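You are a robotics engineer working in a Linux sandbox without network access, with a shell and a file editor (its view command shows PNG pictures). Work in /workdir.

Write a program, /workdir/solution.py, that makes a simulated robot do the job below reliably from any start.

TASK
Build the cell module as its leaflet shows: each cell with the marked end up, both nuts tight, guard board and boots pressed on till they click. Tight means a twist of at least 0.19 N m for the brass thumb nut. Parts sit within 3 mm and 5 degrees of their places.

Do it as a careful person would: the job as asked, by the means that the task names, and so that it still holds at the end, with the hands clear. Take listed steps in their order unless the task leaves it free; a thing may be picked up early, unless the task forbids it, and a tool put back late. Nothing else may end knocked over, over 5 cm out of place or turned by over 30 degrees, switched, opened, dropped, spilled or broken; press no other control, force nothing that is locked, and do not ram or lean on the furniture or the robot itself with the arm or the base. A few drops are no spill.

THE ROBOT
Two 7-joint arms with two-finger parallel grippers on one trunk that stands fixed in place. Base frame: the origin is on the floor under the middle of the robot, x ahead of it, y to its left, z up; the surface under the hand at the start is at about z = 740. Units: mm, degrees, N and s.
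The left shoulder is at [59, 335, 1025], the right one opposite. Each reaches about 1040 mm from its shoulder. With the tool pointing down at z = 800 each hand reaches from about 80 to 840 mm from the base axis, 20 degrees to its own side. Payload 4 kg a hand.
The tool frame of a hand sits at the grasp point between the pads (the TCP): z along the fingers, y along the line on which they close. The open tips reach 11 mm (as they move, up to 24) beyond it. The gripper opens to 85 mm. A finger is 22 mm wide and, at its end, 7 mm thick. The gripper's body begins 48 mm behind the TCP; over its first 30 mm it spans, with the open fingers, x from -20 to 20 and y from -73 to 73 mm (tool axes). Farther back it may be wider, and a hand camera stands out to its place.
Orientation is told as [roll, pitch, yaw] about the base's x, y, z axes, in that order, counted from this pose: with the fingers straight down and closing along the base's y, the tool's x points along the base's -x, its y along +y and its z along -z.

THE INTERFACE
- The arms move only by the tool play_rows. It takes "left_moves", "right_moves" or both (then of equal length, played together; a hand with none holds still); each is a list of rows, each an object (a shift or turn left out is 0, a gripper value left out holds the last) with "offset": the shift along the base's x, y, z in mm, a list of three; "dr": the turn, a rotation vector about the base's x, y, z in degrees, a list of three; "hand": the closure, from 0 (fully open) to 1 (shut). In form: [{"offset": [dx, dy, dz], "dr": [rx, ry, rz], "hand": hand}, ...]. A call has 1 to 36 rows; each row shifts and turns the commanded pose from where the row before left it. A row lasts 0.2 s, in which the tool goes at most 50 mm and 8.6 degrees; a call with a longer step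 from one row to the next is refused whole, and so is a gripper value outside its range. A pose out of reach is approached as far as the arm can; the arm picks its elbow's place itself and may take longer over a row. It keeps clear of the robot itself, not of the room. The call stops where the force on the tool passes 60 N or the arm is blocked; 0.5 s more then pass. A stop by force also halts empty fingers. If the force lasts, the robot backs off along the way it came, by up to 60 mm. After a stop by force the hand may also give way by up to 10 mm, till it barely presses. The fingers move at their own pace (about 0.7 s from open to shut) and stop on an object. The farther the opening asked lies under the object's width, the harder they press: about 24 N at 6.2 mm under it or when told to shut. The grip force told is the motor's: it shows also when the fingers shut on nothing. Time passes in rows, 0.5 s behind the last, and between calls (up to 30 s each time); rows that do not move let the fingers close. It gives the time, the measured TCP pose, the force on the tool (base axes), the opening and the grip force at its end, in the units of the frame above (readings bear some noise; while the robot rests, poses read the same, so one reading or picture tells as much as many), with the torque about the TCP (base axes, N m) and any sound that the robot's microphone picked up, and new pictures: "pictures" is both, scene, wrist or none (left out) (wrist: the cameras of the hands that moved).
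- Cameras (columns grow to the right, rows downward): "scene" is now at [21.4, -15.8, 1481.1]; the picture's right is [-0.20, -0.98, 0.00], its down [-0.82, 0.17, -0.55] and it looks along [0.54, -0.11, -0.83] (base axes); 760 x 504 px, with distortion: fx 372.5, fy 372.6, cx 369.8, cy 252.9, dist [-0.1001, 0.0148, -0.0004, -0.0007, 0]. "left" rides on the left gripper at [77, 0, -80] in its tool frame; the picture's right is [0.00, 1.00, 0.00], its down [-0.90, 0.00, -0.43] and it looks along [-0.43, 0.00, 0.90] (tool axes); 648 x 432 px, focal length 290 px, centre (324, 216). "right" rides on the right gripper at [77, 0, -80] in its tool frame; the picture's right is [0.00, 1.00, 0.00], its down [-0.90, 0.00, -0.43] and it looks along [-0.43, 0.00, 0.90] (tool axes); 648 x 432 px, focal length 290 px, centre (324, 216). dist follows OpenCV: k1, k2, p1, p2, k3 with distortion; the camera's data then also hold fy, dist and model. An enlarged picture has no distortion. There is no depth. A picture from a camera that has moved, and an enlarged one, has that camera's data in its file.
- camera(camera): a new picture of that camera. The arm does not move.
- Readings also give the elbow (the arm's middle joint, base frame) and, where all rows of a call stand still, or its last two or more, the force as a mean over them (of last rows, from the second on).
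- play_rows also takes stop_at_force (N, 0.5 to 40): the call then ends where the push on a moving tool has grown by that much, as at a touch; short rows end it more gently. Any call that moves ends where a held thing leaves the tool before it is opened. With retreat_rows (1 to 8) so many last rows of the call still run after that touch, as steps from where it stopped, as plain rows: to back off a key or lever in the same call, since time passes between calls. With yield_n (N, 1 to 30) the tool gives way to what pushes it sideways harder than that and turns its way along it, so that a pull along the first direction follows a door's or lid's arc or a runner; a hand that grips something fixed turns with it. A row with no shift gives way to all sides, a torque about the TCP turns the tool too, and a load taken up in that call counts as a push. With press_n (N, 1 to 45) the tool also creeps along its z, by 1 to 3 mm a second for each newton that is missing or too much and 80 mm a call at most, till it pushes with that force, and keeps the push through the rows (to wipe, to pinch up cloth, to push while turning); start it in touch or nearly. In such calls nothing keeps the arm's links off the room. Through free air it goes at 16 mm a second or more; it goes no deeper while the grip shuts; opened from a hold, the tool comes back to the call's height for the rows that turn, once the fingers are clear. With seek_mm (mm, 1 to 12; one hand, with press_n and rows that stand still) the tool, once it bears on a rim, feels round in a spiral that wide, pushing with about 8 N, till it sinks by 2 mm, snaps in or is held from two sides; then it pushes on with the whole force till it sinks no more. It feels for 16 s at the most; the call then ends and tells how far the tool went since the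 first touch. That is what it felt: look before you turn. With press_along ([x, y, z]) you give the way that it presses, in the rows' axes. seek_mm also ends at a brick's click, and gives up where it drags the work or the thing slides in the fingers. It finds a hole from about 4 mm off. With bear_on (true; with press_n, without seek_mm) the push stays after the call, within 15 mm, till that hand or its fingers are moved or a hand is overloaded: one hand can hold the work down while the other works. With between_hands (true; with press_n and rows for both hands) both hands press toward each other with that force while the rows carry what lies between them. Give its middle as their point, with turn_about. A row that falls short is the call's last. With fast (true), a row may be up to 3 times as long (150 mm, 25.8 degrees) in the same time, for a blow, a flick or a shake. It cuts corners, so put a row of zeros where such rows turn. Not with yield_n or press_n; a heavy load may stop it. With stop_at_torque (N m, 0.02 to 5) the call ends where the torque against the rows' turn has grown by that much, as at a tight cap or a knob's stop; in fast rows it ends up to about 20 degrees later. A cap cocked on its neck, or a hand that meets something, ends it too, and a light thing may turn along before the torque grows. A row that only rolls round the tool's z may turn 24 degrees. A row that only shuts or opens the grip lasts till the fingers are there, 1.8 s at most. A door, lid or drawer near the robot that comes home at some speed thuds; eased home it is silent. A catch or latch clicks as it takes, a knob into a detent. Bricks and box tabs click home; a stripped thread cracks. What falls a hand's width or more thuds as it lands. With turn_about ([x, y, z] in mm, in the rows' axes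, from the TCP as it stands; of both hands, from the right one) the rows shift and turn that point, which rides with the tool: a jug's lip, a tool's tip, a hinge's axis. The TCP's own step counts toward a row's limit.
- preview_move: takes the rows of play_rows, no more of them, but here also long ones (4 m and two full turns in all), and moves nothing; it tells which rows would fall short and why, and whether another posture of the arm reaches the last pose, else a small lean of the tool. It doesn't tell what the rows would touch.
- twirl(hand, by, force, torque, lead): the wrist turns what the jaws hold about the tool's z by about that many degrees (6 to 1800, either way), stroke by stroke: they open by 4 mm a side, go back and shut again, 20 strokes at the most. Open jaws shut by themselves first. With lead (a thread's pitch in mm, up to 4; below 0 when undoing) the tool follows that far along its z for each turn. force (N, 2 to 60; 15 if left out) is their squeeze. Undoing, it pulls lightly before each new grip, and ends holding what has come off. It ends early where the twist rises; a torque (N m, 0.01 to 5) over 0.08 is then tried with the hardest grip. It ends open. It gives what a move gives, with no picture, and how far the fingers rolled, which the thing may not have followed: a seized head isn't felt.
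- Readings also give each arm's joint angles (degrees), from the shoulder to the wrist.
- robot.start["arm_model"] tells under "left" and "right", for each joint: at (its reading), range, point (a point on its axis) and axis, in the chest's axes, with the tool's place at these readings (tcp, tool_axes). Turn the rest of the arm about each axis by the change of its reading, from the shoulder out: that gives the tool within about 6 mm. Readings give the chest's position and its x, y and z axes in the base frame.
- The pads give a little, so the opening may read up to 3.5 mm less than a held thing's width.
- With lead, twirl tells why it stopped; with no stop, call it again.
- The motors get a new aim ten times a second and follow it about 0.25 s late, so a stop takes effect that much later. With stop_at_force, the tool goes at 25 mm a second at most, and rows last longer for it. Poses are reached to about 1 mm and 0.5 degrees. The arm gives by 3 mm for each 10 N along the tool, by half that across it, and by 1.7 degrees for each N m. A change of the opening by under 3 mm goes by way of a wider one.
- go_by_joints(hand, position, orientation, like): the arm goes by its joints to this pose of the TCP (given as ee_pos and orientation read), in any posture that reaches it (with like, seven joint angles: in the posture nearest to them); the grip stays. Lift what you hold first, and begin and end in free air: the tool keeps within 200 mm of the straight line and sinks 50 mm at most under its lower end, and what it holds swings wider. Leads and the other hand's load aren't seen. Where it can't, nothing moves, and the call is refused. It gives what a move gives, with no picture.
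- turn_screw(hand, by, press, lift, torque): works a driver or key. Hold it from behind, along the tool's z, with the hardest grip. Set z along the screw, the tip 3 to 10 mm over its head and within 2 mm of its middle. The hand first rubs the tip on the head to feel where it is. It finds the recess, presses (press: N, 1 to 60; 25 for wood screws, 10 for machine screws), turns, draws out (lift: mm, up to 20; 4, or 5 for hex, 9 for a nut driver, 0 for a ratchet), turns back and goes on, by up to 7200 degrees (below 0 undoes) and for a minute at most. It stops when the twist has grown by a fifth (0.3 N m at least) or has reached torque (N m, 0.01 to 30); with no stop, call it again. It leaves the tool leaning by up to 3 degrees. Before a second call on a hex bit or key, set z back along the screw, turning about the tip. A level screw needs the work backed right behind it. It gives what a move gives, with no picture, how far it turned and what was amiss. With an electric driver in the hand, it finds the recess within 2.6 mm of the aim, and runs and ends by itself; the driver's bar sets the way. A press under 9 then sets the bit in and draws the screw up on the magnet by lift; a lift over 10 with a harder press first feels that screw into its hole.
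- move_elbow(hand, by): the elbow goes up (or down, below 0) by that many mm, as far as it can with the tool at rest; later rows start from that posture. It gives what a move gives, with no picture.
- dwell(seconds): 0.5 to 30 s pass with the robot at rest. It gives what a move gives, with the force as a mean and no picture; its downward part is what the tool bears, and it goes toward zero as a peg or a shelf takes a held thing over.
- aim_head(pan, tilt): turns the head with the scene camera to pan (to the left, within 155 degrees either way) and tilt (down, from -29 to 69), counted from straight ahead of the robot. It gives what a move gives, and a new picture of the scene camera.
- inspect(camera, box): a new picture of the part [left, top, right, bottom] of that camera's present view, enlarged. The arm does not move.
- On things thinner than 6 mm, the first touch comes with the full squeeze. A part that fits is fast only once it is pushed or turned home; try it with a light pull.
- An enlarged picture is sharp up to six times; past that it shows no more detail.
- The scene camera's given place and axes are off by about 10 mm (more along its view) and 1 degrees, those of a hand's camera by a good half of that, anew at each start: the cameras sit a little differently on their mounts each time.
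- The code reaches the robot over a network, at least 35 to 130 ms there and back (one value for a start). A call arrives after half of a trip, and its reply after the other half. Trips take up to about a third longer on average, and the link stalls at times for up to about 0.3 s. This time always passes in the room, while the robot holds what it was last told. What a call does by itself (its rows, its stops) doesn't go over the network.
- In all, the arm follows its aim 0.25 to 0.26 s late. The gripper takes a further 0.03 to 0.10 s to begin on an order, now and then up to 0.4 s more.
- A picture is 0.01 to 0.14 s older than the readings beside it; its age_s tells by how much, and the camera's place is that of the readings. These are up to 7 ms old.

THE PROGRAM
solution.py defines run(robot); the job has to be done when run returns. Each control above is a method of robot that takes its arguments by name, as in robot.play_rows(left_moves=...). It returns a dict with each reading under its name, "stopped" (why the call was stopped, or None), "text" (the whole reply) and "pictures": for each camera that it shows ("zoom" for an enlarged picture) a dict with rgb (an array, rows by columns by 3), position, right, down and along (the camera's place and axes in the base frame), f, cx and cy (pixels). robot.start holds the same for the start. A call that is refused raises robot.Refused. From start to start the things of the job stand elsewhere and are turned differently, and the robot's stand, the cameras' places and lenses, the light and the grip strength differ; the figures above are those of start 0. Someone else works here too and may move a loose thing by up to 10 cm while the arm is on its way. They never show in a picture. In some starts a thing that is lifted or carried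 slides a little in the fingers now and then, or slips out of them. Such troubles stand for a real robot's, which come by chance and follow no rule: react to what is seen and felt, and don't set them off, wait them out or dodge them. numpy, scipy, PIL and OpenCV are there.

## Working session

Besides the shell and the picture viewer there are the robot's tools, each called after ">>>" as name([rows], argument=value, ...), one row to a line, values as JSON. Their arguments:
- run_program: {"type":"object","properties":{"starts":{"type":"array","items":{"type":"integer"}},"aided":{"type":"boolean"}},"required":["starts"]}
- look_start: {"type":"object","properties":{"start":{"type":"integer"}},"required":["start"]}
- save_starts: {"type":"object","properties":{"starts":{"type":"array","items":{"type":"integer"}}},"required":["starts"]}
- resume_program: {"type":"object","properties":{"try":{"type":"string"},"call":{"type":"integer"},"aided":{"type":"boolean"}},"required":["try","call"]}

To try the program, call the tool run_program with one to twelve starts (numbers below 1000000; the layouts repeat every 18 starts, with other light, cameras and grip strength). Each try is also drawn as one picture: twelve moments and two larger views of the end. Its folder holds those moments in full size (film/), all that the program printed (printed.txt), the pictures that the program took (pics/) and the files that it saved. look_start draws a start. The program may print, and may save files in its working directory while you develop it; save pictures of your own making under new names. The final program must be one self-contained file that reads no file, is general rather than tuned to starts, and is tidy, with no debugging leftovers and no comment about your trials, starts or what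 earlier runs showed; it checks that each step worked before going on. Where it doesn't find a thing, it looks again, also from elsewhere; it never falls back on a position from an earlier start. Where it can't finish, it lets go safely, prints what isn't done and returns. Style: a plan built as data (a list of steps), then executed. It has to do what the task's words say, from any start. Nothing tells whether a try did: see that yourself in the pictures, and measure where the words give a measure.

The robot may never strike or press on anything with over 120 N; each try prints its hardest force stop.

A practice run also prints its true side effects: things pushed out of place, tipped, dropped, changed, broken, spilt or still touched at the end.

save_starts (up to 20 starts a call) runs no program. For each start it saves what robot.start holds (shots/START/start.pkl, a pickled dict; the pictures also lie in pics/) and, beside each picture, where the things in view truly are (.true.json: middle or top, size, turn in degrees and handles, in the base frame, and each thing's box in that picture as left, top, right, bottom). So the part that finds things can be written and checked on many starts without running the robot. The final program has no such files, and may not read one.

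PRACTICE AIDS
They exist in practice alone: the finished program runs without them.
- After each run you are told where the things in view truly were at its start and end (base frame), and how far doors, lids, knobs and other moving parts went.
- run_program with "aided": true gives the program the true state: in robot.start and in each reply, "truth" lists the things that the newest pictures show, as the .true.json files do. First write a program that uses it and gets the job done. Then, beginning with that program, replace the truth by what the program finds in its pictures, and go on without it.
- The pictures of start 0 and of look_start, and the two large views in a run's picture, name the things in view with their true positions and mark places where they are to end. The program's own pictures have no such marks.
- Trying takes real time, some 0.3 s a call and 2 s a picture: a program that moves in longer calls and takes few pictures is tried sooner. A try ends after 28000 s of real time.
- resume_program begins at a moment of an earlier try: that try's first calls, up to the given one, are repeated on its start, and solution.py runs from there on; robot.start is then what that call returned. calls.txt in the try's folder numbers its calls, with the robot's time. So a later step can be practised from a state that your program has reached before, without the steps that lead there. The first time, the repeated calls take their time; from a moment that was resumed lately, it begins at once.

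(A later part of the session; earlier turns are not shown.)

```bash
cd /workdir; cat > lg <<'EOF'
#!/bin/sh
# lg run from [to]: log of steps
sed -n "/^STEP $2 /,/^STATE ${3:-99} /p" /workdir/runs/$1/out.txt | cut -c1-${W:-200} | grep -v '^  File\|^    \|^Traceback\|^left\|^chest\|^head\|^right_\(el\|jo\)'
EOF
chmod +x lg; ./lg 018_start2 12; ./lg 018_start6 15;  ./lg 018_start8 8
```

```text
STEP 12 bus plate
  #317 t620 l 13 [244.3 -51.5 -55.3] F [0.1 -0.1 -0.6] w66.8 
  fit49 pick plate at [635.2 15.3 757.3] moved [0.4 -0.03 0.] [0. 0. -0.12] agree [0.79 0.96]
  #319 t621 l 3 [2.2 0.7 -26.2] F [0.3 -0.1 -0.7] w66.8 
  #320 t623 l 6 [0.9 0.8 -28.3] {stop_at_force: 6} F [0.7 -0.4 -0.4] w66.8 
  #321 t624 l 1 [-1.1 0.8 -1.] {stop_at_force: 6} F [-0.1 0.7 -0.1] w66.8 
  #322 t626 l 3 [0. 0. 0.] F [-0.3 -0. 0.1] w56.0 
  #323 t627 l 5 [0. 0. 25.] F [-0.1 0.2 -0.1] w56.0 L[-5.9 245.6 26.3][-0.7 2. 13.3] 
  #324 t631 l 14 [-238.7 78.4 89.7] F [-0.4 0.1 -0.4] w56.0 L[-31.6 -1.4 129.7][-0.1 -0.2 0.2] 
  #325 t632 l 3 [0.7 -3.8 -2.7] F [-0.2 -0.3 -0.8] w56.0 L[-26.6 0. 125.8][0.2 -0.1 -0.2] 
  fit50 measure plate at [396.3 93.4 870.2] moved [0.2 0.69 -0.38] [0.39 -0.11 0.1] agree [0.78 1.]
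  fit51 measure base at [393.7 66.8 798.9] moved [0.52 -0.05 0.01] [-0. -0. -0.48] agree [0.45 0.81]
  #328 t634 l 4 [2.1 0.8 -25.3] F [-0.3 -0.3 -1.1] w56.0 L[-26.9 -0.6 99.7][-0.4 0.3 -0.2] 
  #329 t635 l 3 [0.9 0.9 -4.6] F [-0.2 -0.2 -0.6] w56.0 L[-27.8 0. 95.2][0.3 0. 0.3] 
  #330 t637 l 4 [0. 0. 0.] {press_n: 8} F [-0.7 0.2 2.7] w56.0 L[-27.8 -0.2 85.8][0.3 0. 0.3] 
  #331 t638 l 4 [0. 0. 0.] {press_n: 6} F [-0.7 0.9 5.5] w56.0 L[-27.9 -0.2 85.8][0.3 0. 0.3] 
  #332 t639 l 1 [-0.1 0.2 1.1] F [0.3 2.7 2.4] w56.0 
  #333 t640 l 3 [0. 0. 0.] F [0. -0. 0.5] w61.4 
  #334 t642 l 6 [-2.8 -0. 59.9] F [0.1 0. 0.4] w61.4 
  fit52 check base at [393.5 67. 798.9] moved [-0.23 0.14 0.] [-0. -0. 0.37] agree [0.61 0.76]
STATE 13 call 335 real 542s cpu 112s
STEP 13 bus plate
  #336 t646 l 13 [237.9 6.7 -77.1] F [0.4 -0.2 -0.5] w66.3 
  fit53 pick plate at [634.9 100.3 757.8] moved [0.22 0.17 -0.] [-0. 0. -0.1] agree [0.78 0.96]
  #338 t648 l 3 [-0.2 -1.4 -25.7] F [-0.1 0. -0.5] w66.3 
  #339 t650 l 6 [1. 1.5 -29.1] {stop_at_force: 6} F [-0.2 0.2 0.5] w66.3 
  #340 t650 l 1 [0.6 -0.2 2.] {stop_at_force: 6} F [0.1 0.3 0.3] w66.3 
  #341 t651 l 1 [-0.3 1. -0.5] {stop_at_force: 6} F [0.1 0. 0.1] w66.3 
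  #342 t652 l 1 [-0.6 -0.5 -0.6] {stop_at_force: 6} F [0.1 -0.2 0.3] w66.3 
  #343 t653 l 3 [0. 0. 0.] F [0.2 0. 0.2] w56.1 
  #344 t655 l 5 [0. 0. 25.] F [0.1 0.2 -0.1] w56.1 L[-88. 226.8 26.6][-0.1 2.2 13.4] 
  #345 t659 l 15 [-252.4 -59.5 88.7] F [-0.3 -0.3 -0.5] w56.1 L[28.8 1. 124.6][0. -0.2 -0.1] 
  fit54 measure plate at [383.7 39.8 868.] moved [-0.76 1.08 -0.9] [-0.01 0.65 -0.2] agree [0.68 1.]
  fit55 measure base at [393.1 66.9 798.9] moved [-0.42 -0.05 -0.01] [0. -0. 0.1] agree [0.61 0.88]
  #348 t661 l 4 [0.6 -0.1 -23.7] F [0.2 0. -0.8] w56.1 L[27.4 -1.1 102.3][-0. 0.1 0.2] 
  #349 t662 l 3 [1.2 -0.8 -7.2] F [0.2 0. -0.6] w56.1 L[28.9 -1.2 93.2][-0.1 0.1 -0.3] 
  #350 t663 l 4 [0. 0. 0.] {press_n: 8} F [0.3 1.4 3.3] w56.1 L[28.2 -0.7 85.3][0. 0.3 -0.3] 
  #351 t665 l 4 [0. 0. 0.] {press_n: 6} F [-0.1 2. 5.4] w56.1 L[28.3 -0.8 85.3][0. 0.3 -0.3] 
  #352 t665 l 1 [-0. 0.4 1.1] F [0.1 1.3 4.3] w56.1 
  #353 t668 l 3 [0. 0. 0.] F [-0.2 0. 0.1] w61.4 
  #354 t669 l 6 [-2.8 -0. 59.9] F [-0.2 -0. 0.4] w61.4 
  fit56 check base at [393.2 67. 798.9] moved [0.1 0.13 -0.01] [0. -0. 0.11] agree [0.67 0.92]
STATE 14 call 355 real 561s cpu 114s
STEP 14 clamp cover
  #356 t675 l 18 [17.5 463.6 181.3] F [-0.3 0.4 0.2] w61.4 
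  #357 t676 l 3 [-0.2 2.1 3.6] F [-0.2 -0.2 0.1] w61.4 
  #358 t681 r 18 [336.5 339.3 -247.8] F [-0.1 -0.1 -0.5] w64.1 
  fit57 pick cover at [736.2 -163.7 763.9] moved [0.14 0.09 -0.] [0. -0. -0.03] agree [0.85 0.79]
  #360 t683 r 3 [-0.4 0.5 -28.7] F [0. -0.1 -0.1] w64.1 
  #361 t684 r 6 [1. 0.1 -28.8] {stop_at_force: 6} F [-1.1 0. 0.7] w64.1 
  #362 t685 r 1 [-0.7 -1. 3.3] {stop_at_force: 6} F [1. 0. 0.1] w64.1 
  #363 t687 r 3 [0. 0. 0.] F [0. 0. 0.] w53.9 
  #364 t688 r 5 [0. 0. 25.] F [0.3 -0.4 -1.2] w53.9 L[146.2 384.7 12.9][-0.8 2.3 -7.8] 
  #365 t693 r 18 [-346.9 230.6 97.2] F [-0.4 0.3 -1.1] w53.9 L[-1.5 -2.6 125.][-0. -0.1 -0.2] 
  fit58 measure cover at [386.9 68.8 885.2] moved [-0.03 -0.22 -0.72] [0.3 0.17 0.02] agree [0.78 0.79]
  fit59 measure base at [393.2 67. 798.9] moved [0. 0. 0.] [0. 0. 0.] agree 0
  #368 t694 r 3 [2.5 -1.8 -5.2] F [0.3 0. -1.3] w53.9 L[0.8 0.9 118.2][0.2 0.2 -0.2] 
  #369 t696 r 3 [-0.5 1.1 -4.3] F [0.2 0.1 -1.2] w53.9 L[0.2 0.4 114.4][-0.3 0.1 0.4] 
  #370 t697 r 4 [0. 0. 0.] {press_n: 8} F [0.5 0.2 -1.3] w53.9 L[0.6 0.2 101.][-0.3 0.1 0.4] 
  #371 t699 r 8 [0. 0. 0.] {press_n: 8} F [0.2 0.2 -1.4] w53.9 L[0.6 -0. 74.4][-0.3 0.1 0.4] 
  #372 t700 r 4 [0. 0. 0.] {press_n: 6} F [-1.2 -0.9 3.5] w53.9 L[-0.3 0.4 73.3][0. 0.1 0.2] 
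  #373 t701 r 1 [-0.2 -0.2 0.7] F [-0.8 -0.7 3.9] w53.9 
  #374 t703 r 3 [0. 0. 0.] F [0.2 0.2 -0.] w59.1 
  #375 t705 r 6 [-2.8 -0. 59.9] F [0.2 -0.4 0.1] w59.1 
  fit60 check base at [393.1 66.6 798.9] moved [-0.09 -0.41 -0.01] [-0. -0. -0.12] agree [0.64 0.62]
STATE 15 call 376 real 588s cpu 116s
STEP 15 thumb nut
  #377 t711 r 22 [178.5 -219.2 -81.6] F [0. -0. -0.6] w35.1 
  fit61 pick nut at [566. -153.3 752.7] moved [-0.25 0.61 -0.] [-0. -0. 0.] agree [0.67 0.78]
  #379 t713 r 3 [-2.3 0.2 -27.2] F [0.4 -0.2 -0.5] w35.1 
  #380 t714 r 6 [-0.4 -0. -28.6] {stop_at_force: 6} F [0.1 -1. 0.2] w35.1 
  #381 t715 r 1 [2.6 0.8 -0.2] {stop_at_force: 6} F [-0.8 -1. -0.1] w35.1 
  #382 t717 r 3 [0. 0. 0.] F [0. -0.2 0.2] w23.1 
  #383 t718 r 5 [0. 0. 25.] F [0.3 -0.2 -0.] w23.1 L[174.6 218.5 19.6][-1.5 1.4 -112.8] 
  #384 t724 r 22 [-162.9 288.2 118.2] F [-0.3 0.1 -0.] w23.1 L[-72.8 1. 144.7][-0.1 -0.2 0.1] 
  fit62 measure nut at [404.8 135.3 895.5] moved [-1.69 -1.9 -0.54] [-0.35 0.05 -0.02] agree [0.65 0.99]
  fit63 measure base at [393.4 66.8 798.9] moved [0.35 0.16 -0.] [-0. 0. 0.23] agree [0.59 0.53]
  #387 t725 r 4 [1.8 1.4 -25.2] F [0.3 -0.2 -0.8] w23.1 L[-69.5 0.2 118.7][0.1 -0. -0.2] 
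  #388 t726 r 3 [0.6 2.5 -4.7] F [0.4 0.1 -0.2] w23.1 L[-72.2 -0.9 114.4][0. -0. 0.3] 
  #389 t729 r 8 [0. 0. 0.] {press_n: 5} F [-0.8 -0.6 1.6] w23.1 L[-72.2 -0.9 104.5][0.1 -0.2 0.4] 
  #390 t764 r twirl {by: 540, torque: 0.26, lead: 1.0} F [-0.1 0. -0.2] w35.1 L[-74.3 0.4 102.4][0.9 0.4 -179.9] {fingers rolled: 540.0, strokes: 4}
time: 763.9
right_ee_pos: [406.9, 137.3, 874.2]
right_orientation: [-2.5, -1.2, 76.6]
right_ft_force: [-0.2, -0.3, 0.0]
right_mean force: [-0.11, 0.03, -0.25]
right_ft_torque: [0.0, 0.04, -0.06]
right_opening: 35.1
right_finger_force: 0.0
fingers rolled: 540.0
strokes: 4 [406.9 137.3 874.2]
  fit64 screw_on nut at [406.4 137.3 856.1] moved [0.01 0.01 0.26] [-0. 0. -0.] agree [0.58 0.98]
[-72.25 -0.92 104.75]
  #392 t808 r twirl {by: 540, torque: 0.26, lead: 1.0} F [0.2 0.2 -0.2] w35.1 L[-73.9 0.3 102.][0.8 -0.1 179.9] {fingers rolled: 540.0, strokes: 4}
 [406.5 137. 873.8]
  fit65 screw_on nut at [406.4 137.3 854.3] moved [0.01 0.01 -1.72] [-0. 0. -0.] agree [0.59 0.98]
[-72.24 -0.98 103.03]
  #394 t852 r twirl {by: 540, torque: 0.26, lead: 1.0} F [0.1 -0.1 -0.1] w35.1 L[-73. 0. 101.][0.5 -0.4 179.8] {fingers rolled: 540.0, strokes: 4}
 [406. 136.4 872.8]
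  fit66 screw_on nut at [406.4 137.3 852.7] moved [0.04 -0. -1.67] [-0. 0. -0.] agree [0.59 0.98]
[-72.23 -1.02 101.36]
  #396 t896 r twirl {by: 540, torque: 0.26, lead: 1.0} F [0. 0.1 0.] w35.1 L[-74. -0.7 100.1][0.4 -0.5 179.4] {fingers rolled: 540.0, strokes: 4}
 [405.5 137.6 871.9]
  fit67 screw_on nut at [406.5 137.3 851.4] moved [0.02 0.01 -1.24] [-0. 0. -0.] agree [0.63 0.98]
[-72.23 -1.05 100.12]
  #398 t917 r twirl {by: 540, torque: 0.26, lead: 1.0} F [-0.1 0. -0.1] w35.1 L[-71.5 -1.3 100.2][-0.5 -1.1 -20.7] STOP the twist at the wrist rose to the torque asked for {fingers rolled: 17.0, strok
time: 917.0
right_ee_pos: [405.5, 138.0, 872.0]
right_orientation: [3.1, 1.8, -124.2]
right_ft_force: [-0.2, 0.2, -0.3]
right_mean force: [-0.06, 0.03, -0.14]
right_ft_torque: [-0.01, 0.0, 0.02]
right_opening: 35.1
right_finger_force: 0.1
fingers rolled: 17.0
strokes: 2
stopped: the twist at the wrist rose to the torque asked for [405.5 138. 872.]
  fit68 screw_on nut at [406.5 137.3 850.2] moved [0.01 -0.01 -1.25] [-0. 0. -0.] agree [0.67 0.99]
[-72.2 -1.1 98.87]
  #400 t918 r dwell {seconds: 0.5} F [-0.1 0. -0.] w35.1 
  #401 t919 r 1 [-0. 0. -0.] F [0.2 0. 0.2] w35.1 
  #402 t920 r 3 [0. 0. 0.] F [0.2 0.1 0.] w30.0 
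  #403 t922 r 6 [-2.8 -0. 59.9] F [-0.1 -0.2 0.4] w30.0 
  fit69 check base at [391.8 67.2 798.9] moved [-1.65 0.39 0.] [-0. -0.01 -0.32] agree [0.62 0.59]
STATE 16 call 404 real 827s cpu 119s
STEP 16 thumb nut
  #405 t927 r 15 [111.5 -295.4 -105.] F [0. 0.3 -0.7] w35.3 
  fit70 pick nut at [514.6 -159.9 752.8] moved [-0.52 0.07 -0.] [-0. -0. 0.] agree [0.65 0.39]
  #407 t928 r 3 [-1.1 -2.6 -25.3] F [0. 0. -0.5] w35.3 
  #408 t930 r 6 [2.2 -1. -28.5] {stop_at_force: 6} F [0.1 0.1 0.2] w35.3 
  #409 t931 r 1 [0.1 3. -1.8] {stop_at_force: 6} F [-1.1 0.5 -0.2] w35.3 
  #410 t932 r 3 [0. 0. 0.] F [-0.1 -0.3 1.3] w22.8 
  #411 t934 r 5 [0. 0. 25.] F [-0. 0.2 -0.2] w22.8 L[192.6 171.8 20.][-2.1 1.6 -68.8] 
  #412 t938 r 17 [-146.2 156.5 118.5] F [-0.3 0.4 -0.3] w22.8 L[70.8 0.1 144.1][0.2 -0. -0.2] 
  fit71 measure nut at [370.1 -2.5 892.4] moved [-0.79 -0.76 -1.41] [-0.71 0.22 -0.03] agree [0.65 0.95]
  fit72 measure base at [391.8 67.6 798.9] moved [0.02 0.38 -0.01] [0. 0. 0.11] agree [0.37 0.58]
  #415 t940 r 4 [1.7 -0.2 -23.7] F [-0.2 0.3 -0.8] w22.8 L[72.1 0.1 121.2][0. -0.3 0.] 
  #416 t941 r 3 [0.4 0.1 -7.2] F [0.1 0.5 -0.5] w22.8 L[71.6 -0.1 113.8][-0.1 0.2 -0.] 
  #417 t944 r 8 [0. 0. 0.] {press_n: 5} F [-0. -1.2 2.4] w22.8 L[72.5 0.3 106.4][-0.3 0.1 -0.] 
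  #418 t979 r twirl {by: 540, torque: 0.26, lead: 1.0} F [-0.2 0.4 -0.2] w35.1 L[70.3 -0. 102.3][1.8 -0.3 180.] {fingers rolled: 540.0, strokes: 4}
time: 978.6
right_ee_pos: [371.4, -2.7, 873.2]
right_orientation: [-2.9, -1.5, 76.7]
right_ft_force: [0.1, -0.2, -0.2]
right_mean force: [-0.18, 0.43, -0.24]
right_ft_torque: [0.0, -0.01, 0.0]
right_opening: 35.1
right_finger_force: 0.1
fingers rolled: 540.0
strokes: 4 [371.4 -2.7 873.2]
  fit73 screw_on nut at [372.6 -3. 854.8] moved [0. 0.01 -1.35] [-0. 0. -0.] agree [0.6 0.99]
[72.49 0.22 105.02]
  #420 t1023 r twirl {by: 540, torque: 0.26, lead: 1.0} F [-0.1 0. -0.] w35.1 L[70.8 0.8 102.6][2.4 -1.1 179.7] {fingers rolled: 540.0, strokes: 4}
 [371.6 -3.6 873.4]
  fit74 screw_on nut at [372.6 -3. 852.8] moved [0.02 0.01 -1.95] [-0. 0. -0.] agree [0.63 0.99]
[72.5 0.15 103.07]
  #422 t1067 r twirl {by: 540, torque: 0.26, lead: 1.0} F [0.2 0.1 -0.1] w35.1 L[70.8 1.2 101.1][2.8 -1.6 179.6] {fingers rolled: 540.0, strokes: 4}
 [371.8 -3.8 871.9]
  fit75 screw_on nut at [372.7 -3. 851.3] moved [0.03 0.01 -1.48] [-0. 0. -0.] agree [0.63 0.99]
[72.5 0.11 101.59]
  #424 t1111 r twirl {by: 540, torque: 0.26, lead: 1.0} F [-0. 0. -0.3] w35.5 L[71.3 2.2 99.2][2.6 -1.7 179.3] {fingers rolled: 540.0, strokes: 4}
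 [372.7 -4.4 870.1]
  fit76 screw_on nut at [372.7 -3. 849.5] moved [0.01 0.02 -1.81] [-0. 0. -0.] agree [0.64 0.99]
[72.5 0.03 99.79]
  #426 t1124 r twirl {by: 540, torque: 0.26, lead: 1.0} F [-0.2 0.3 0.] w35.5 L[71.5 2.4 99.4][2.6 -2. 152.1] STOP the twist at the wrist rose to the torque asked for {fingers rolled: 11.0, strokes: 2
time: 1123.6
right_ee_pos: [372.2, -4.4, 870.2]
right_orientation: [-2.6, -4.1, 48.9]
right_ft_force: [0.2, -0.2, -0.1]
right_mean force: [-0.17, 0.33, 0.02]
right_ft_torque: [-0.05, 0.01, -0.01]
right_opening: 35.5
right_finger_force: 0.0
fingers rolled: 11.0
strokes: 2
stopped: the twist at the wrist rose to the torque asked for [372.2 -4.4 870.2]
  fit77 screw_on nut at [372.7 -2.9 849.5] moved [0. 0.02 -0.02] [-0. 0. -0.] agree [0.62 0.99]
[72.48 0.02 99.77]
  #428 t1125 r dwell {seconds: 0.5} F [0.1 -0.1 -0.1] w35.5 
  #429 t1126 r 1 [0. -0. -0.] F [0.1 0.1 -0.2] w35.5 
  #430 t1127 r 3 [0. 0. 0.] F [0.1 -0.2 -0.3] w30.5 
  #431 t1129 r 6 [-2.8 -0. 59.9] F [-0.3 -0. 0.6] w30.5 
  fit78 check base at [391.3 67.2 798.9] moved [-0.51 -0.36 -0.] [-0. -0.01 -0.37] agree [0.39 0.86]
STATE 17 call 432 real 1084s cpu 121s
STEP 17 guard board
<run_path>.Trouble: there is no way to grip the board

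STEP 15 thumb nut
  #354 t684 r 19 [19.7 -195.4 -81.8] F [0.2 0.1 -0.5] w34.9 
  fit61 pick nut at [526.8 -253.6 752.7] moved [-0.22 0.3 -0.] [0. -0. -0.] agree [0.66 0.09]
<run_path>.Trouble: the nut is no longer where it was

STEP 8 cell with - up
  #217 t462 l 24 [206.1 295.2 -12.6] F [-0.3 -0.1 -0.7] w30.7 
  fit33 pick cell at [719.4 200.3 780.5] moved [0.29 -0.02 0.] [-0. -0. -0.] agree [0.65 0.97]
  #219 t463 l 3 [1. -0.3 -27.] F [0.1 -0.1 -0.6] w30.7 
  #220 t465 l 6 [-0.2 -0.9 -27.5] {stop_at_force: 6} F [0.6 -0.1 0.9] w30.7 
  #221 t466 l 3 [0. 0. 0.] F [0. -0.1 0.2] w20.8 
  #222 t468 l 5 [0. 0. 25.] F [-0. 0.2 -0.8] w20.8 L[254. 270.4 89.2][-1.3 0.1 -142.2] 
  #223 t470 l 27 [-206.5 -253.3 31.4] F [1. -0.8 0.3] w11.8 L[243.9 252.4 188.9][-1.2 -0.1 -134.6] STOP stopped in row 7 (left hand): the held thing left the tool; the commanded pose is now the measur
<run_path>.Trouble: the cell slipped out of the fingers
```

```bash
cd /workdir && ls && wc -l src/* dev/*.py && cat build.sh mk.sh lg && cat src/a_geom.py
```

```text
build.sh
dev
lg
mk.sh
mont.py
pics
runs
shots
solution.py
src
start0
   263 src/a_geom.py
    73 src/b_models.py
   372 src/c_vision.py
   205 src/d_robot.py
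   110 src/e_bench.py
   202 src/f_job.py
    48 dev/ba0.py
    15 dev/cal1.py
    27 dev/det.py
    18 dev/det1.py
    28 dev/det2.py
    29 dev/dims.py
    20 dev/dz.py
     5 dev/ed.py
    15 dev/env.py
    11 dev/env2.py
     9 dev/env3.py
    16 dev/env4.py
    22 dev/grip.py
    34 dev/h0.py
    63 dev/harness.py
  1225 dev/lib.py
    14 dev/odd.py
     7 dev/ov.py
    16 dev/pv.py
    23 dev/pv2.py
    18 dev/t.py
    54 dev/util.py
    13 dev/x_run.py
    25 dev/x_survey.py
     7 dev/x_tip.py
  2987 total
#!/bin/sh
cd /workdir; cat src/*.py > dev/lib.py
#!/bin/sh
# mk.sh [x_file]: development build of solution.py
cd /workdir && ./build.sh && cat dev/lib.py dev/harness.py dev/${1:-x_run}.py > solution.py && python -c "import ast;ast.parse(open('solution.py').read())"
#!/bin/sh
# lg run from [to]: log of steps
sed -n "/^STEP $2 /,/^STATE ${3:-99} /p" /workdir/runs/$1/out.txt | cut -c1-${W:-200} | grep -v '^  File\|^    \|^Traceback\|^left\|^chest\|^head\|^right_\(el\|jo\)'
"""Builds the cell module of the leaflet with two arms.

The hand cameras survey the table and are calibrated on what they see. Every part is a model
of boxes and cylinders that is found by its colours and fitted to the edges in the pictures.
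PLAN lists the leaflet's steps; each one is picked, measured in the hand, fitted by feel and checked.
Units: mm, degrees, N, s. A pose is a 4 x 4 matrix in the robot's base frame.
"""
import itertools
from collections import namedtuple
from functools import cached_property, lru_cache

import cv2
import numpy as np
from scipy import ndimage
from scipy.optimize import least_squares
from scipy.spatial.transform import Rotation

# ---------------------------------------------------------------- geometry

X, Y, Z = np.eye(3)
TABLE = 740


def rot(vector):
    """Rotation matrices from rotation vectors in degrees."""
    return Rotation.from_rotvec(np.asarray(vector, float), degrees=True).as_matrix()


def rotvec(matrix):
    return Rotation.from_matrix(matrix).as_rotvec(degrees=True)


def pose(position=(0, 0, 0), axes=np.eye(3)):
    position, axes = np.asarray(position, float), np.asarray(axes, float)
    result = np.zeros(np.broadcast_shapes(position.shape[:-1], axes.shape[:-2]) + (4, 4))
    result[..., :3, :3], result[..., :3, 3], result[..., 3, 3] = axes, position, 1
    return result


def inverse(frame):
    axes = np.swapaxes(frame[..., :3, :3], -1, -2)
    return pose(-(axes @ frame[..., :3, 3:])[..., 0], axes)


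def shifted(frame, offset):
    return pose(frame[..., :3, 3] + offset, frame[..., :3, :3])


def apply(frame, points):
    """Points of a frame (or of a stack of frames) in the frame's parent."""
    origin = frame[:3, 3] if frame.ndim == 2 else frame[..., None, :3, 3]
    return np.asarray(points) @ np.swapaxes(frame[..., :3, :3], -1, -2) + origin


def dot(a, b):
    return np.einsum('...i,...i->...', a, b)


def length(vector):
    return np.sqrt(dot(vector, vector))


def unit(vector):
    return vector / (length(vector)[..., None] + 1e-9)


def angle(a, b):
    return np.degrees(np.arctan2(length(np.cross(a, b)), dot(a, b)))


def swing(a, b):
    """The smallest rotation that turns direction a into direction b."""
    return rot(unit(np.cross(a, b) + 1e-7 * X) * angle(a, b)[..., None])


def gap(a, b):
    """Distance and angle between two poses."""
    return length(a[:3, 3] - b[:3, 3]), length(rotvec(a[:3, :3] @ b[:3, :3].T))


class Solids:
    """A set of boxes and cylinders, for clearances and lines of sight."""

    def __init__(self, frames, halves, rounds):
        self.frames = np.reshape(frames, (-1, 4, 4))
        self.halves = np.reshape(halves, (-1, 3))
        self.rounds = np.asarray(rounds, bool)

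    @staticmethod
    def union(sets):
        sets = list(sets) + [Solids([], [], [])]
        return Solids(*(np.concatenate([getattr(s, name) for s in sets]) for name in ('frames', 'halves', 'rounds')))

    def moved(self, frame):
        return Solids(frame @ self.frames, self.halves, self.rounds)

    def grown(self, margin):
        return Solids(self.frames, self.halves + margin, self.rounds)

    def near(self, points, radius):
        keep = self.distances(np.reshape(points, (-1, 3))).min(axis=1) < radius
        return Solids(self.frames[keep], self.halves[keep], self.rounds[keep])

    def distances(self, points):
        """Signed distance from each solid (rows) to each point (columns)."""
        local = np.abs(apply(inverse(self.frames), points))
        local[self.rounds, :, 0] = length(local[self.rounds, :, :2])
        local[self.rounds, :, 1] = 0
        local -= self.halves[:, None]
        deepest = np.maximum(np.maximum(local[..., 0], local[..., 1]), local[..., 2])
        return length(np.maximum(local, 0)) + np.minimum(deepest, 0)

    def distance(self, points):
        return self.distances(np.reshape(points, (-1, 3))).min(axis=0, initial=999).reshape(np.shape(points)[:-1])

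    def entries(self, starts, ends):
        """How far along each line, from 0 to 1, it first enters a solid; 1 if it enters none."""
        back = inverse(self.frames)
        start = apply(back, starts)
        ray = apply(back, np.atleast_2d(ends)) - start + 1e-9
        half = np.maximum(self.halves - 0.25, 0.01)[:, None]
        a, b = (-half - start) / ray, (half - start) / ray
        enter, leave = np.minimum(a, b).max(axis=2), np.maximum(a, b).min(axis=2)
        square = dot(ray[..., :2], ray[..., :2])
        middle = -dot(start[..., :2], ray[..., :2]) / square
        chord = np.sqrt(np.maximum(middle ** 2 - (dot(start[..., :2], start[..., :2]) - half[..., 0] ** 2) / square, 0))
        chord[~self.rounds] = np.inf
        enter, leave = np.maximum(enter, middle - chord).clip(0), np.minimum(leave, middle + chord)
        return np.where(enter < leave, enter, 1).min(axis=0, initial=1)

    def hides(self, points, eye):
        return self.entries(points, eye) < 1


class Relief:
    """How high the solids rise over each square millimetre of the table."""

    CORNER, SIZE = np.array([100, -800]), np.array([1100, 1500])

    def __init__(self, solids):
        self.heights = np.full(self.SIZE, TABLE, np.float32)
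        for frame, half, is_round in zip(solids.frames, solids.halves + 0.5, solids.rounds):
            middle, extent = frame[:2, 3] - self.CORNER, np.abs(frame[:2, :3]) @ half + 1
            patch = tuple(map(slice, *np.clip([middle - extent, middle + extent], 0, self.SIZE).astype(int)))
            feet = np.insert(np.mgrid[patch].reshape(2, -1).T + self.CORNER, 2, TABLE, axis=1)
            rise = 500 * (1 - Solids(frame, half, [is_round]).entries(feet + 500 * Z, feet))
            self.heights[patch] = np.maximum(self.heights[patch], TABLE + rise.reshape(self.heights[patch].shape))
        self.widened = {0: self.heights}

    def under(self, points, margin=0):
        """The greatest height within a margin round each point."""
        if margin not in self.widened:
            self.widened[margin] = cv2.dilate(self.heights, cv2.getStructuringElement(cv2.MORPH_ELLIPSE, (2 * margin + 1,) * 2))
        cells = np.clip(points[..., :2] - self.CORNER + 0.5, 0, self.SIZE - 1).astype(int)
        return self.widened[margin][cells[..., 0], cells[..., 1]]


Shape = namedtuple('Shape', 'centre half round colour dome')


def box(size_x, size_y, bottom, top, colour=None, x=0, y=0):
    """A box; with no height, a rectangle that is drawn on a face."""
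    return Shape(np.array([x, y, (bottom + top) / 2]), np.array([size_x, size_y, top - bottom]) / 2, False, colour, 0)


def rod(diameter, bottom, top, colour=None, x=0, y=0, dome=0):
    """An upright cylinder, its top rim rounded by dome; with no height, a hole or disc that is drawn on a face."""
    return box(diameter, diameter, bottom, top, colour, x, y)._replace(round=True, dome=dome)


def spread(half, step):
    count = max(1, int(round(2 * half / step)))
    return ((np.arange(count) + 0.5) / count * 2 - 1) * half


def ring(radius, step):
    turns = spread(np.pi, min(step / radius, np.pi / 4))
    return np.stack([np.cos(turns), np.sin(turns), 0 * turns], axis=1)


def faces(shape):
    """Which ways along z a shape's flat faces look; a mark at the very bottom looks down."""
    return (1, -1) if shape.half[2] else (1,) if shape.centre[2] else (-1,)


def shape_edges(shape, step):
    """Rows of (point, tangent, normals of the two faces, radius if the edge is a rounded one)."""
    centre, half, ends = shape.centre, shape.half, faces(shape)
    if shape.round:
        for end, out in itertools.product(ends, ring(half[0], step)):
            dome = shape.dome * (end > 0)
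            yield (centre + out * (half[0] - dome) + Z * end * (half[2] - dome), np.cross(Z, out),
                   Z * end, out if half[2] else Z * end, dome)
        for side, z in itertools.product(ends if half[2] else (), spread(half[2] - shape.dome / 2, step)):
            yield centre + Z * (z - shape.dome / 2), Z * side, Z, -Z, half[0]
        return
    for along, first, second in ((X, Z, Y), (Y, Z, X), (Z, X, Y))[:3 if half[2] else 2]:
        for a, b, t in itertools.product(ends, (1, -1), spread(half @ along, step)):
            yield centre + along * t + (first * a + second * b) * half, along, first * a, second * b if half[2] else Z, 0


def shape_skin(shape, step):
    """Rows of (point, normal) all over a shape."""
    centre, half = shape.centre, shape.half
    for normal, first, second in ((Z, X, Y), (X, Y, Z), (Y, Z, X))[:1 if shape.round or not half[2] else 3]:
        for side, a, b in itertools.product(faces(shape), spread(half @ first, step), spread(half @ second, step)):
            if not shape.round or np.hypot(a, b) < half[0] - 0.5:
                yield centre + normal * side * half + first * a + second * b, normal * side
    if shape.round and half[2]:
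        for out, z in itertools.product(ring(half[0], step), spread(half[2], step)):
            yield centre + out * half[0] + Z * z, out


class Model:
    """A part's shapes, with samples of its visible edges and of its coloured skin. z is up when it is built in."""

    def __init__(self, key, step, shapes):
        self.key, self.shapes = COLOURS.index(key), shapes
        solid = [s for s in shapes if s.half[2]]
        self.solids = Solids([pose(s.centre) for s in solid], [s.half for s in solid], [s.round for s in solid])
        self.round = all(s.round for s in shapes)
        self.height = max(s.centre[2] + s.half[2] for s in solid)
        self.middle = Z * self.height / 2
        self.flip = pose(Z * self.height, rot(180 * X))
        self._sample_edges(step)
        self._sample_skin(1.2 * step)
        self.radius = length(self.hull - self.middle).max()

    def _sample_edges(self, step):
        rows = [(*row, index) for index, shape in enumerate(self.shapes) for row in shape_edges(shape, step)]
        point, tangent, first, second, limb, owner = map(np.array, zip(*rows))
        beside, over, across = (self.solids.distance(point + 0.2 * (a * first + b * second)) < 0
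                                for a, b in ((1, -1), (-1, 1), (1, 1)))
        seam = (limb == 0) & (dot(first, second) == 0) & ((beside ^ over) & ~across | beside & over)
        self.points, self.tangents, self.firsts, self.seconds, self.limbs, self.owners = (
            column[~seam] for column in (point, tangent, first, second, limb, owner))
        self.hull = self.points + self.limbs[:, None] * unit(self.firsts + self.seconds)

    def _sample_skin(self, step):
        rows = []
        for index, shape in enumerate(self.shapes):
            later = [s for s in self.shapes[index + 1:] if not s.half[2]]
            marks = Solids([pose(s.centre) for s in later], [s.half for s in later], [s.round for s in later])
            point, normal = map(np.array, zip(*shape_skin(shape, step)))
            bare = (self.solids.distance(point + 0.2 * normal) > 0) & (marks.distance(point) > 0.3)
            rows += [(p, n, COLOURS.index(shape.colour)) for p, n in zip(point[bare], normal[bare])]
        self.skin, self.normals, self.colours = map(np.array, zip(*rows))
        inner = self.skin - 3 * self.normals
        self.core = np.vstack([self.middle, inner[self.solids.distance(inner) < -2.9]])

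    def outline(self, eye):
        """The edge samples as seen from an eye in the model's frame, and which ones face it."""
        sight = eye - self.points
        side = unit(np.cross(self.tangents, sight))
        limb = self.limbs * np.where(dot(side, self.firsts + self.seconds) < 0, -1, 1)
        first, second = dot(sight, self.firsts) > 0, dot(sight, self.seconds) > 0
        return self.points + limb[:, None] * side, np.where(limb == 0, first | second, first ^ second)

    def turn_between(self, a, b):
        """The angle between two poses; of a round part, between the lines of its axis."""
        return 90 - abs(90 - angle(a[:3, 2], b[:3, 2])) if self.round else gap(a, b)[1]
```

```bash
cd /workdir && cat src/b_models.py
```

```text
# ---------------------------------------------------------------- the kit

COLOURS = [None, 'teal', 'red', 'yellow', 'brass', 'copper', 'green', 'blue', 'black', 'dark', 'white', 'grey', 'metal']
COLUMNS, ROWS, POSTS = (-42, -14, 14, 42), (-21, 21), (-72, 72)
SOCKETS = list(itertools.product(COLUMNS, ROWS))
TERMINALS = {'red': (101, -26), 'black': (-101, -26)}


def boot(colour):
    return Model(colour, 2, [rod(18, 0, 20, colour, dome=2.5), rod(7.5, 0, 0)])


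MODELS = {
    'mat': Model('blue', 8, [box(330, 580, 0, 6, 'blue'), box(263, 101, 6, 18, 'grey', -6.5, 216),
                             box(30, 60, 6, 16, None, 11, -92), *(box(38, 34, 6, 16, None, 11, y) for y in (4, 89)),
                             *(rod(5, 6, 22, None, -122, y) for y in (-241, -175))]),
    'bin': Model('grey', 8, [box(322, 465, 0, 85, 'grey')]),
    'shirts': Model('blue', 20, [box(350, 290, 0, 30, 'blue')]),
    'leaflet': Model('yellow', 6, [box(320, 420, 0, 10, None, 114, 120), box(62, 147, 10, 10, 'metal'),
                                   box(38, 110, 10, 10, 'yellow'), box(24, 36, 10, 10), rod(14, 10, 10, 'red', -17.5, -64.5)]),
    'base': Model('red', 4, [box(230, 100, 0, 11, 'metal'), box(112.2, 71.8, 11, 33.5, 'black'), rod(10, 33.5, 33.5),
                             *(rod(23.4, 33.5, 33.5, None, x, y) for x, y in SOCKETS),
                             *(rod(5.6, 11, 110.5, None, x, dome=2.7) for x in POSTS),
                             *(rod(20.6, 11, 15.2, colour, *at) for colour, at in TERMINALS.items()),
                             *(rod(6, 15.2, 30.7, None, *at, dome=2.9) for at in TERMINALS.values())]),
    'cover': Model('yellow', 4, [box(172, 54, 20, 26, 'yellow'), box(30, 8, 26, 35, 'black'),
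                                 *(box(104, 14, 9, 20, None, 0, y) for y in (-20, 20)),
                                 *(rod(17, 0, 20, None, x) for x in POSTS), *(rod(7.4, 26, 26, None, x) for x in POSTS)]),
    'holder': Model('black', 4, [box(113, 72, 0, 12, 'black'), box(168, 26, 0, 12, 'black'),
                                 *(rod(6, 12, 29, 'black', x, dome=2.9) for x in COLUMNS),
                                 *(rod(22, 12, 12, None, x, y) for x, y in SOCKETS),
                                 *(rod(7, 12, 12, None, x) for x in POSTS)]),
    'cell': Model('teal', 2.5, [rod(21, 0, 70, 'teal'), rod(17.6, 70, 70, 'red'), rod(8.4, 70, 70), rod(17.6, 0, 0, 'metal')]),
    'plate': Model('copper', 3, [box(48, 56, 0, 2, 'copper'), *(rod(7.5, 2, 2, None, x) for x in (-14, 14))]),
    'board': Model('green', 2.5, [box(22, 3, 0, 8), box(56, 32, 8, 9.6, 'green'), box(44, 30, 9.6, 18, 'metal'),
                                  box(36, 20, 18, 18, 'grey')]),
    'sensor': Model('yellow', 1.5, [rod(7, 0, 28, 'metal'), rod(12, 28, 46, 'yellow')]),
    'nut': Model('brass', 2, [rod(15, 0, 4), rod(25, 4, 14, 'brass'), rod(6.2, 14, 14), rod(7, 0, 0)]),
    'red boot': boot('red'),
    'black boot': boot('dark'),
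    'sleeve': Model('white', 2, [rod(16, 0, 50, 'white'), rod(7.6, 50, 50), rod(7.6, 0, 0)]),
}

SURROUNDINGS = {'bin': pose((0, -563.5, 0)), 'shirts': pose((0, 465, 0))}
IN_TRAY = ('cell', 'sensor')

TUMBLED = [rot(heading * Z) @ rot(tilt * Y) for tilt in range(0, 181, 15)
           for heading in spread(180, 15 / max(np.sin(np.radians(tilt)), 0.01))]


def level(step, rolls=(0,), turn=180):
    """Orientations of a part that lies flat, or is rolled about its long side."""
    return [rot(yaw * Z) @ rot(roll * X) for yaw in range(0, turn, step) for roll in rolls]


Stock = namedtuple('Stock', 'count orientations heights sure', defaults=[0.46])
KIT = {
    'mat': Stock(1, level(2, turn=360), [0], 0.3),
    'leaflet': Stock(1, [rot(yaw * Z) @ rot(-61 * Y) for yaw in range(-30, 31, 2)], [-2]),
    'base': Stock(1, level(4, turn=360), [3]),
    'cover': Stock(1, level(5), [4]),
    'holder': Stock(1, level(5), [4]),
    'cell': Stock(8, TUMBLED, [4]),
    'plate': Stock(2, level(10), [3, 16]),
    'board': Stock(1, level(10, (-28, 0, 28)), [6]),
    'sensor': Stock(1, TUMBLED, [3]),
    'nut': Stock(2, TUMBLED, [3]),
    'red boot': Stock(1, TUMBLED, [3]),
    'black boot': Stock(1, TUMBLED, [3]),
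    'sleeve': Stock(2, TUMBLED, [3]),
}
```

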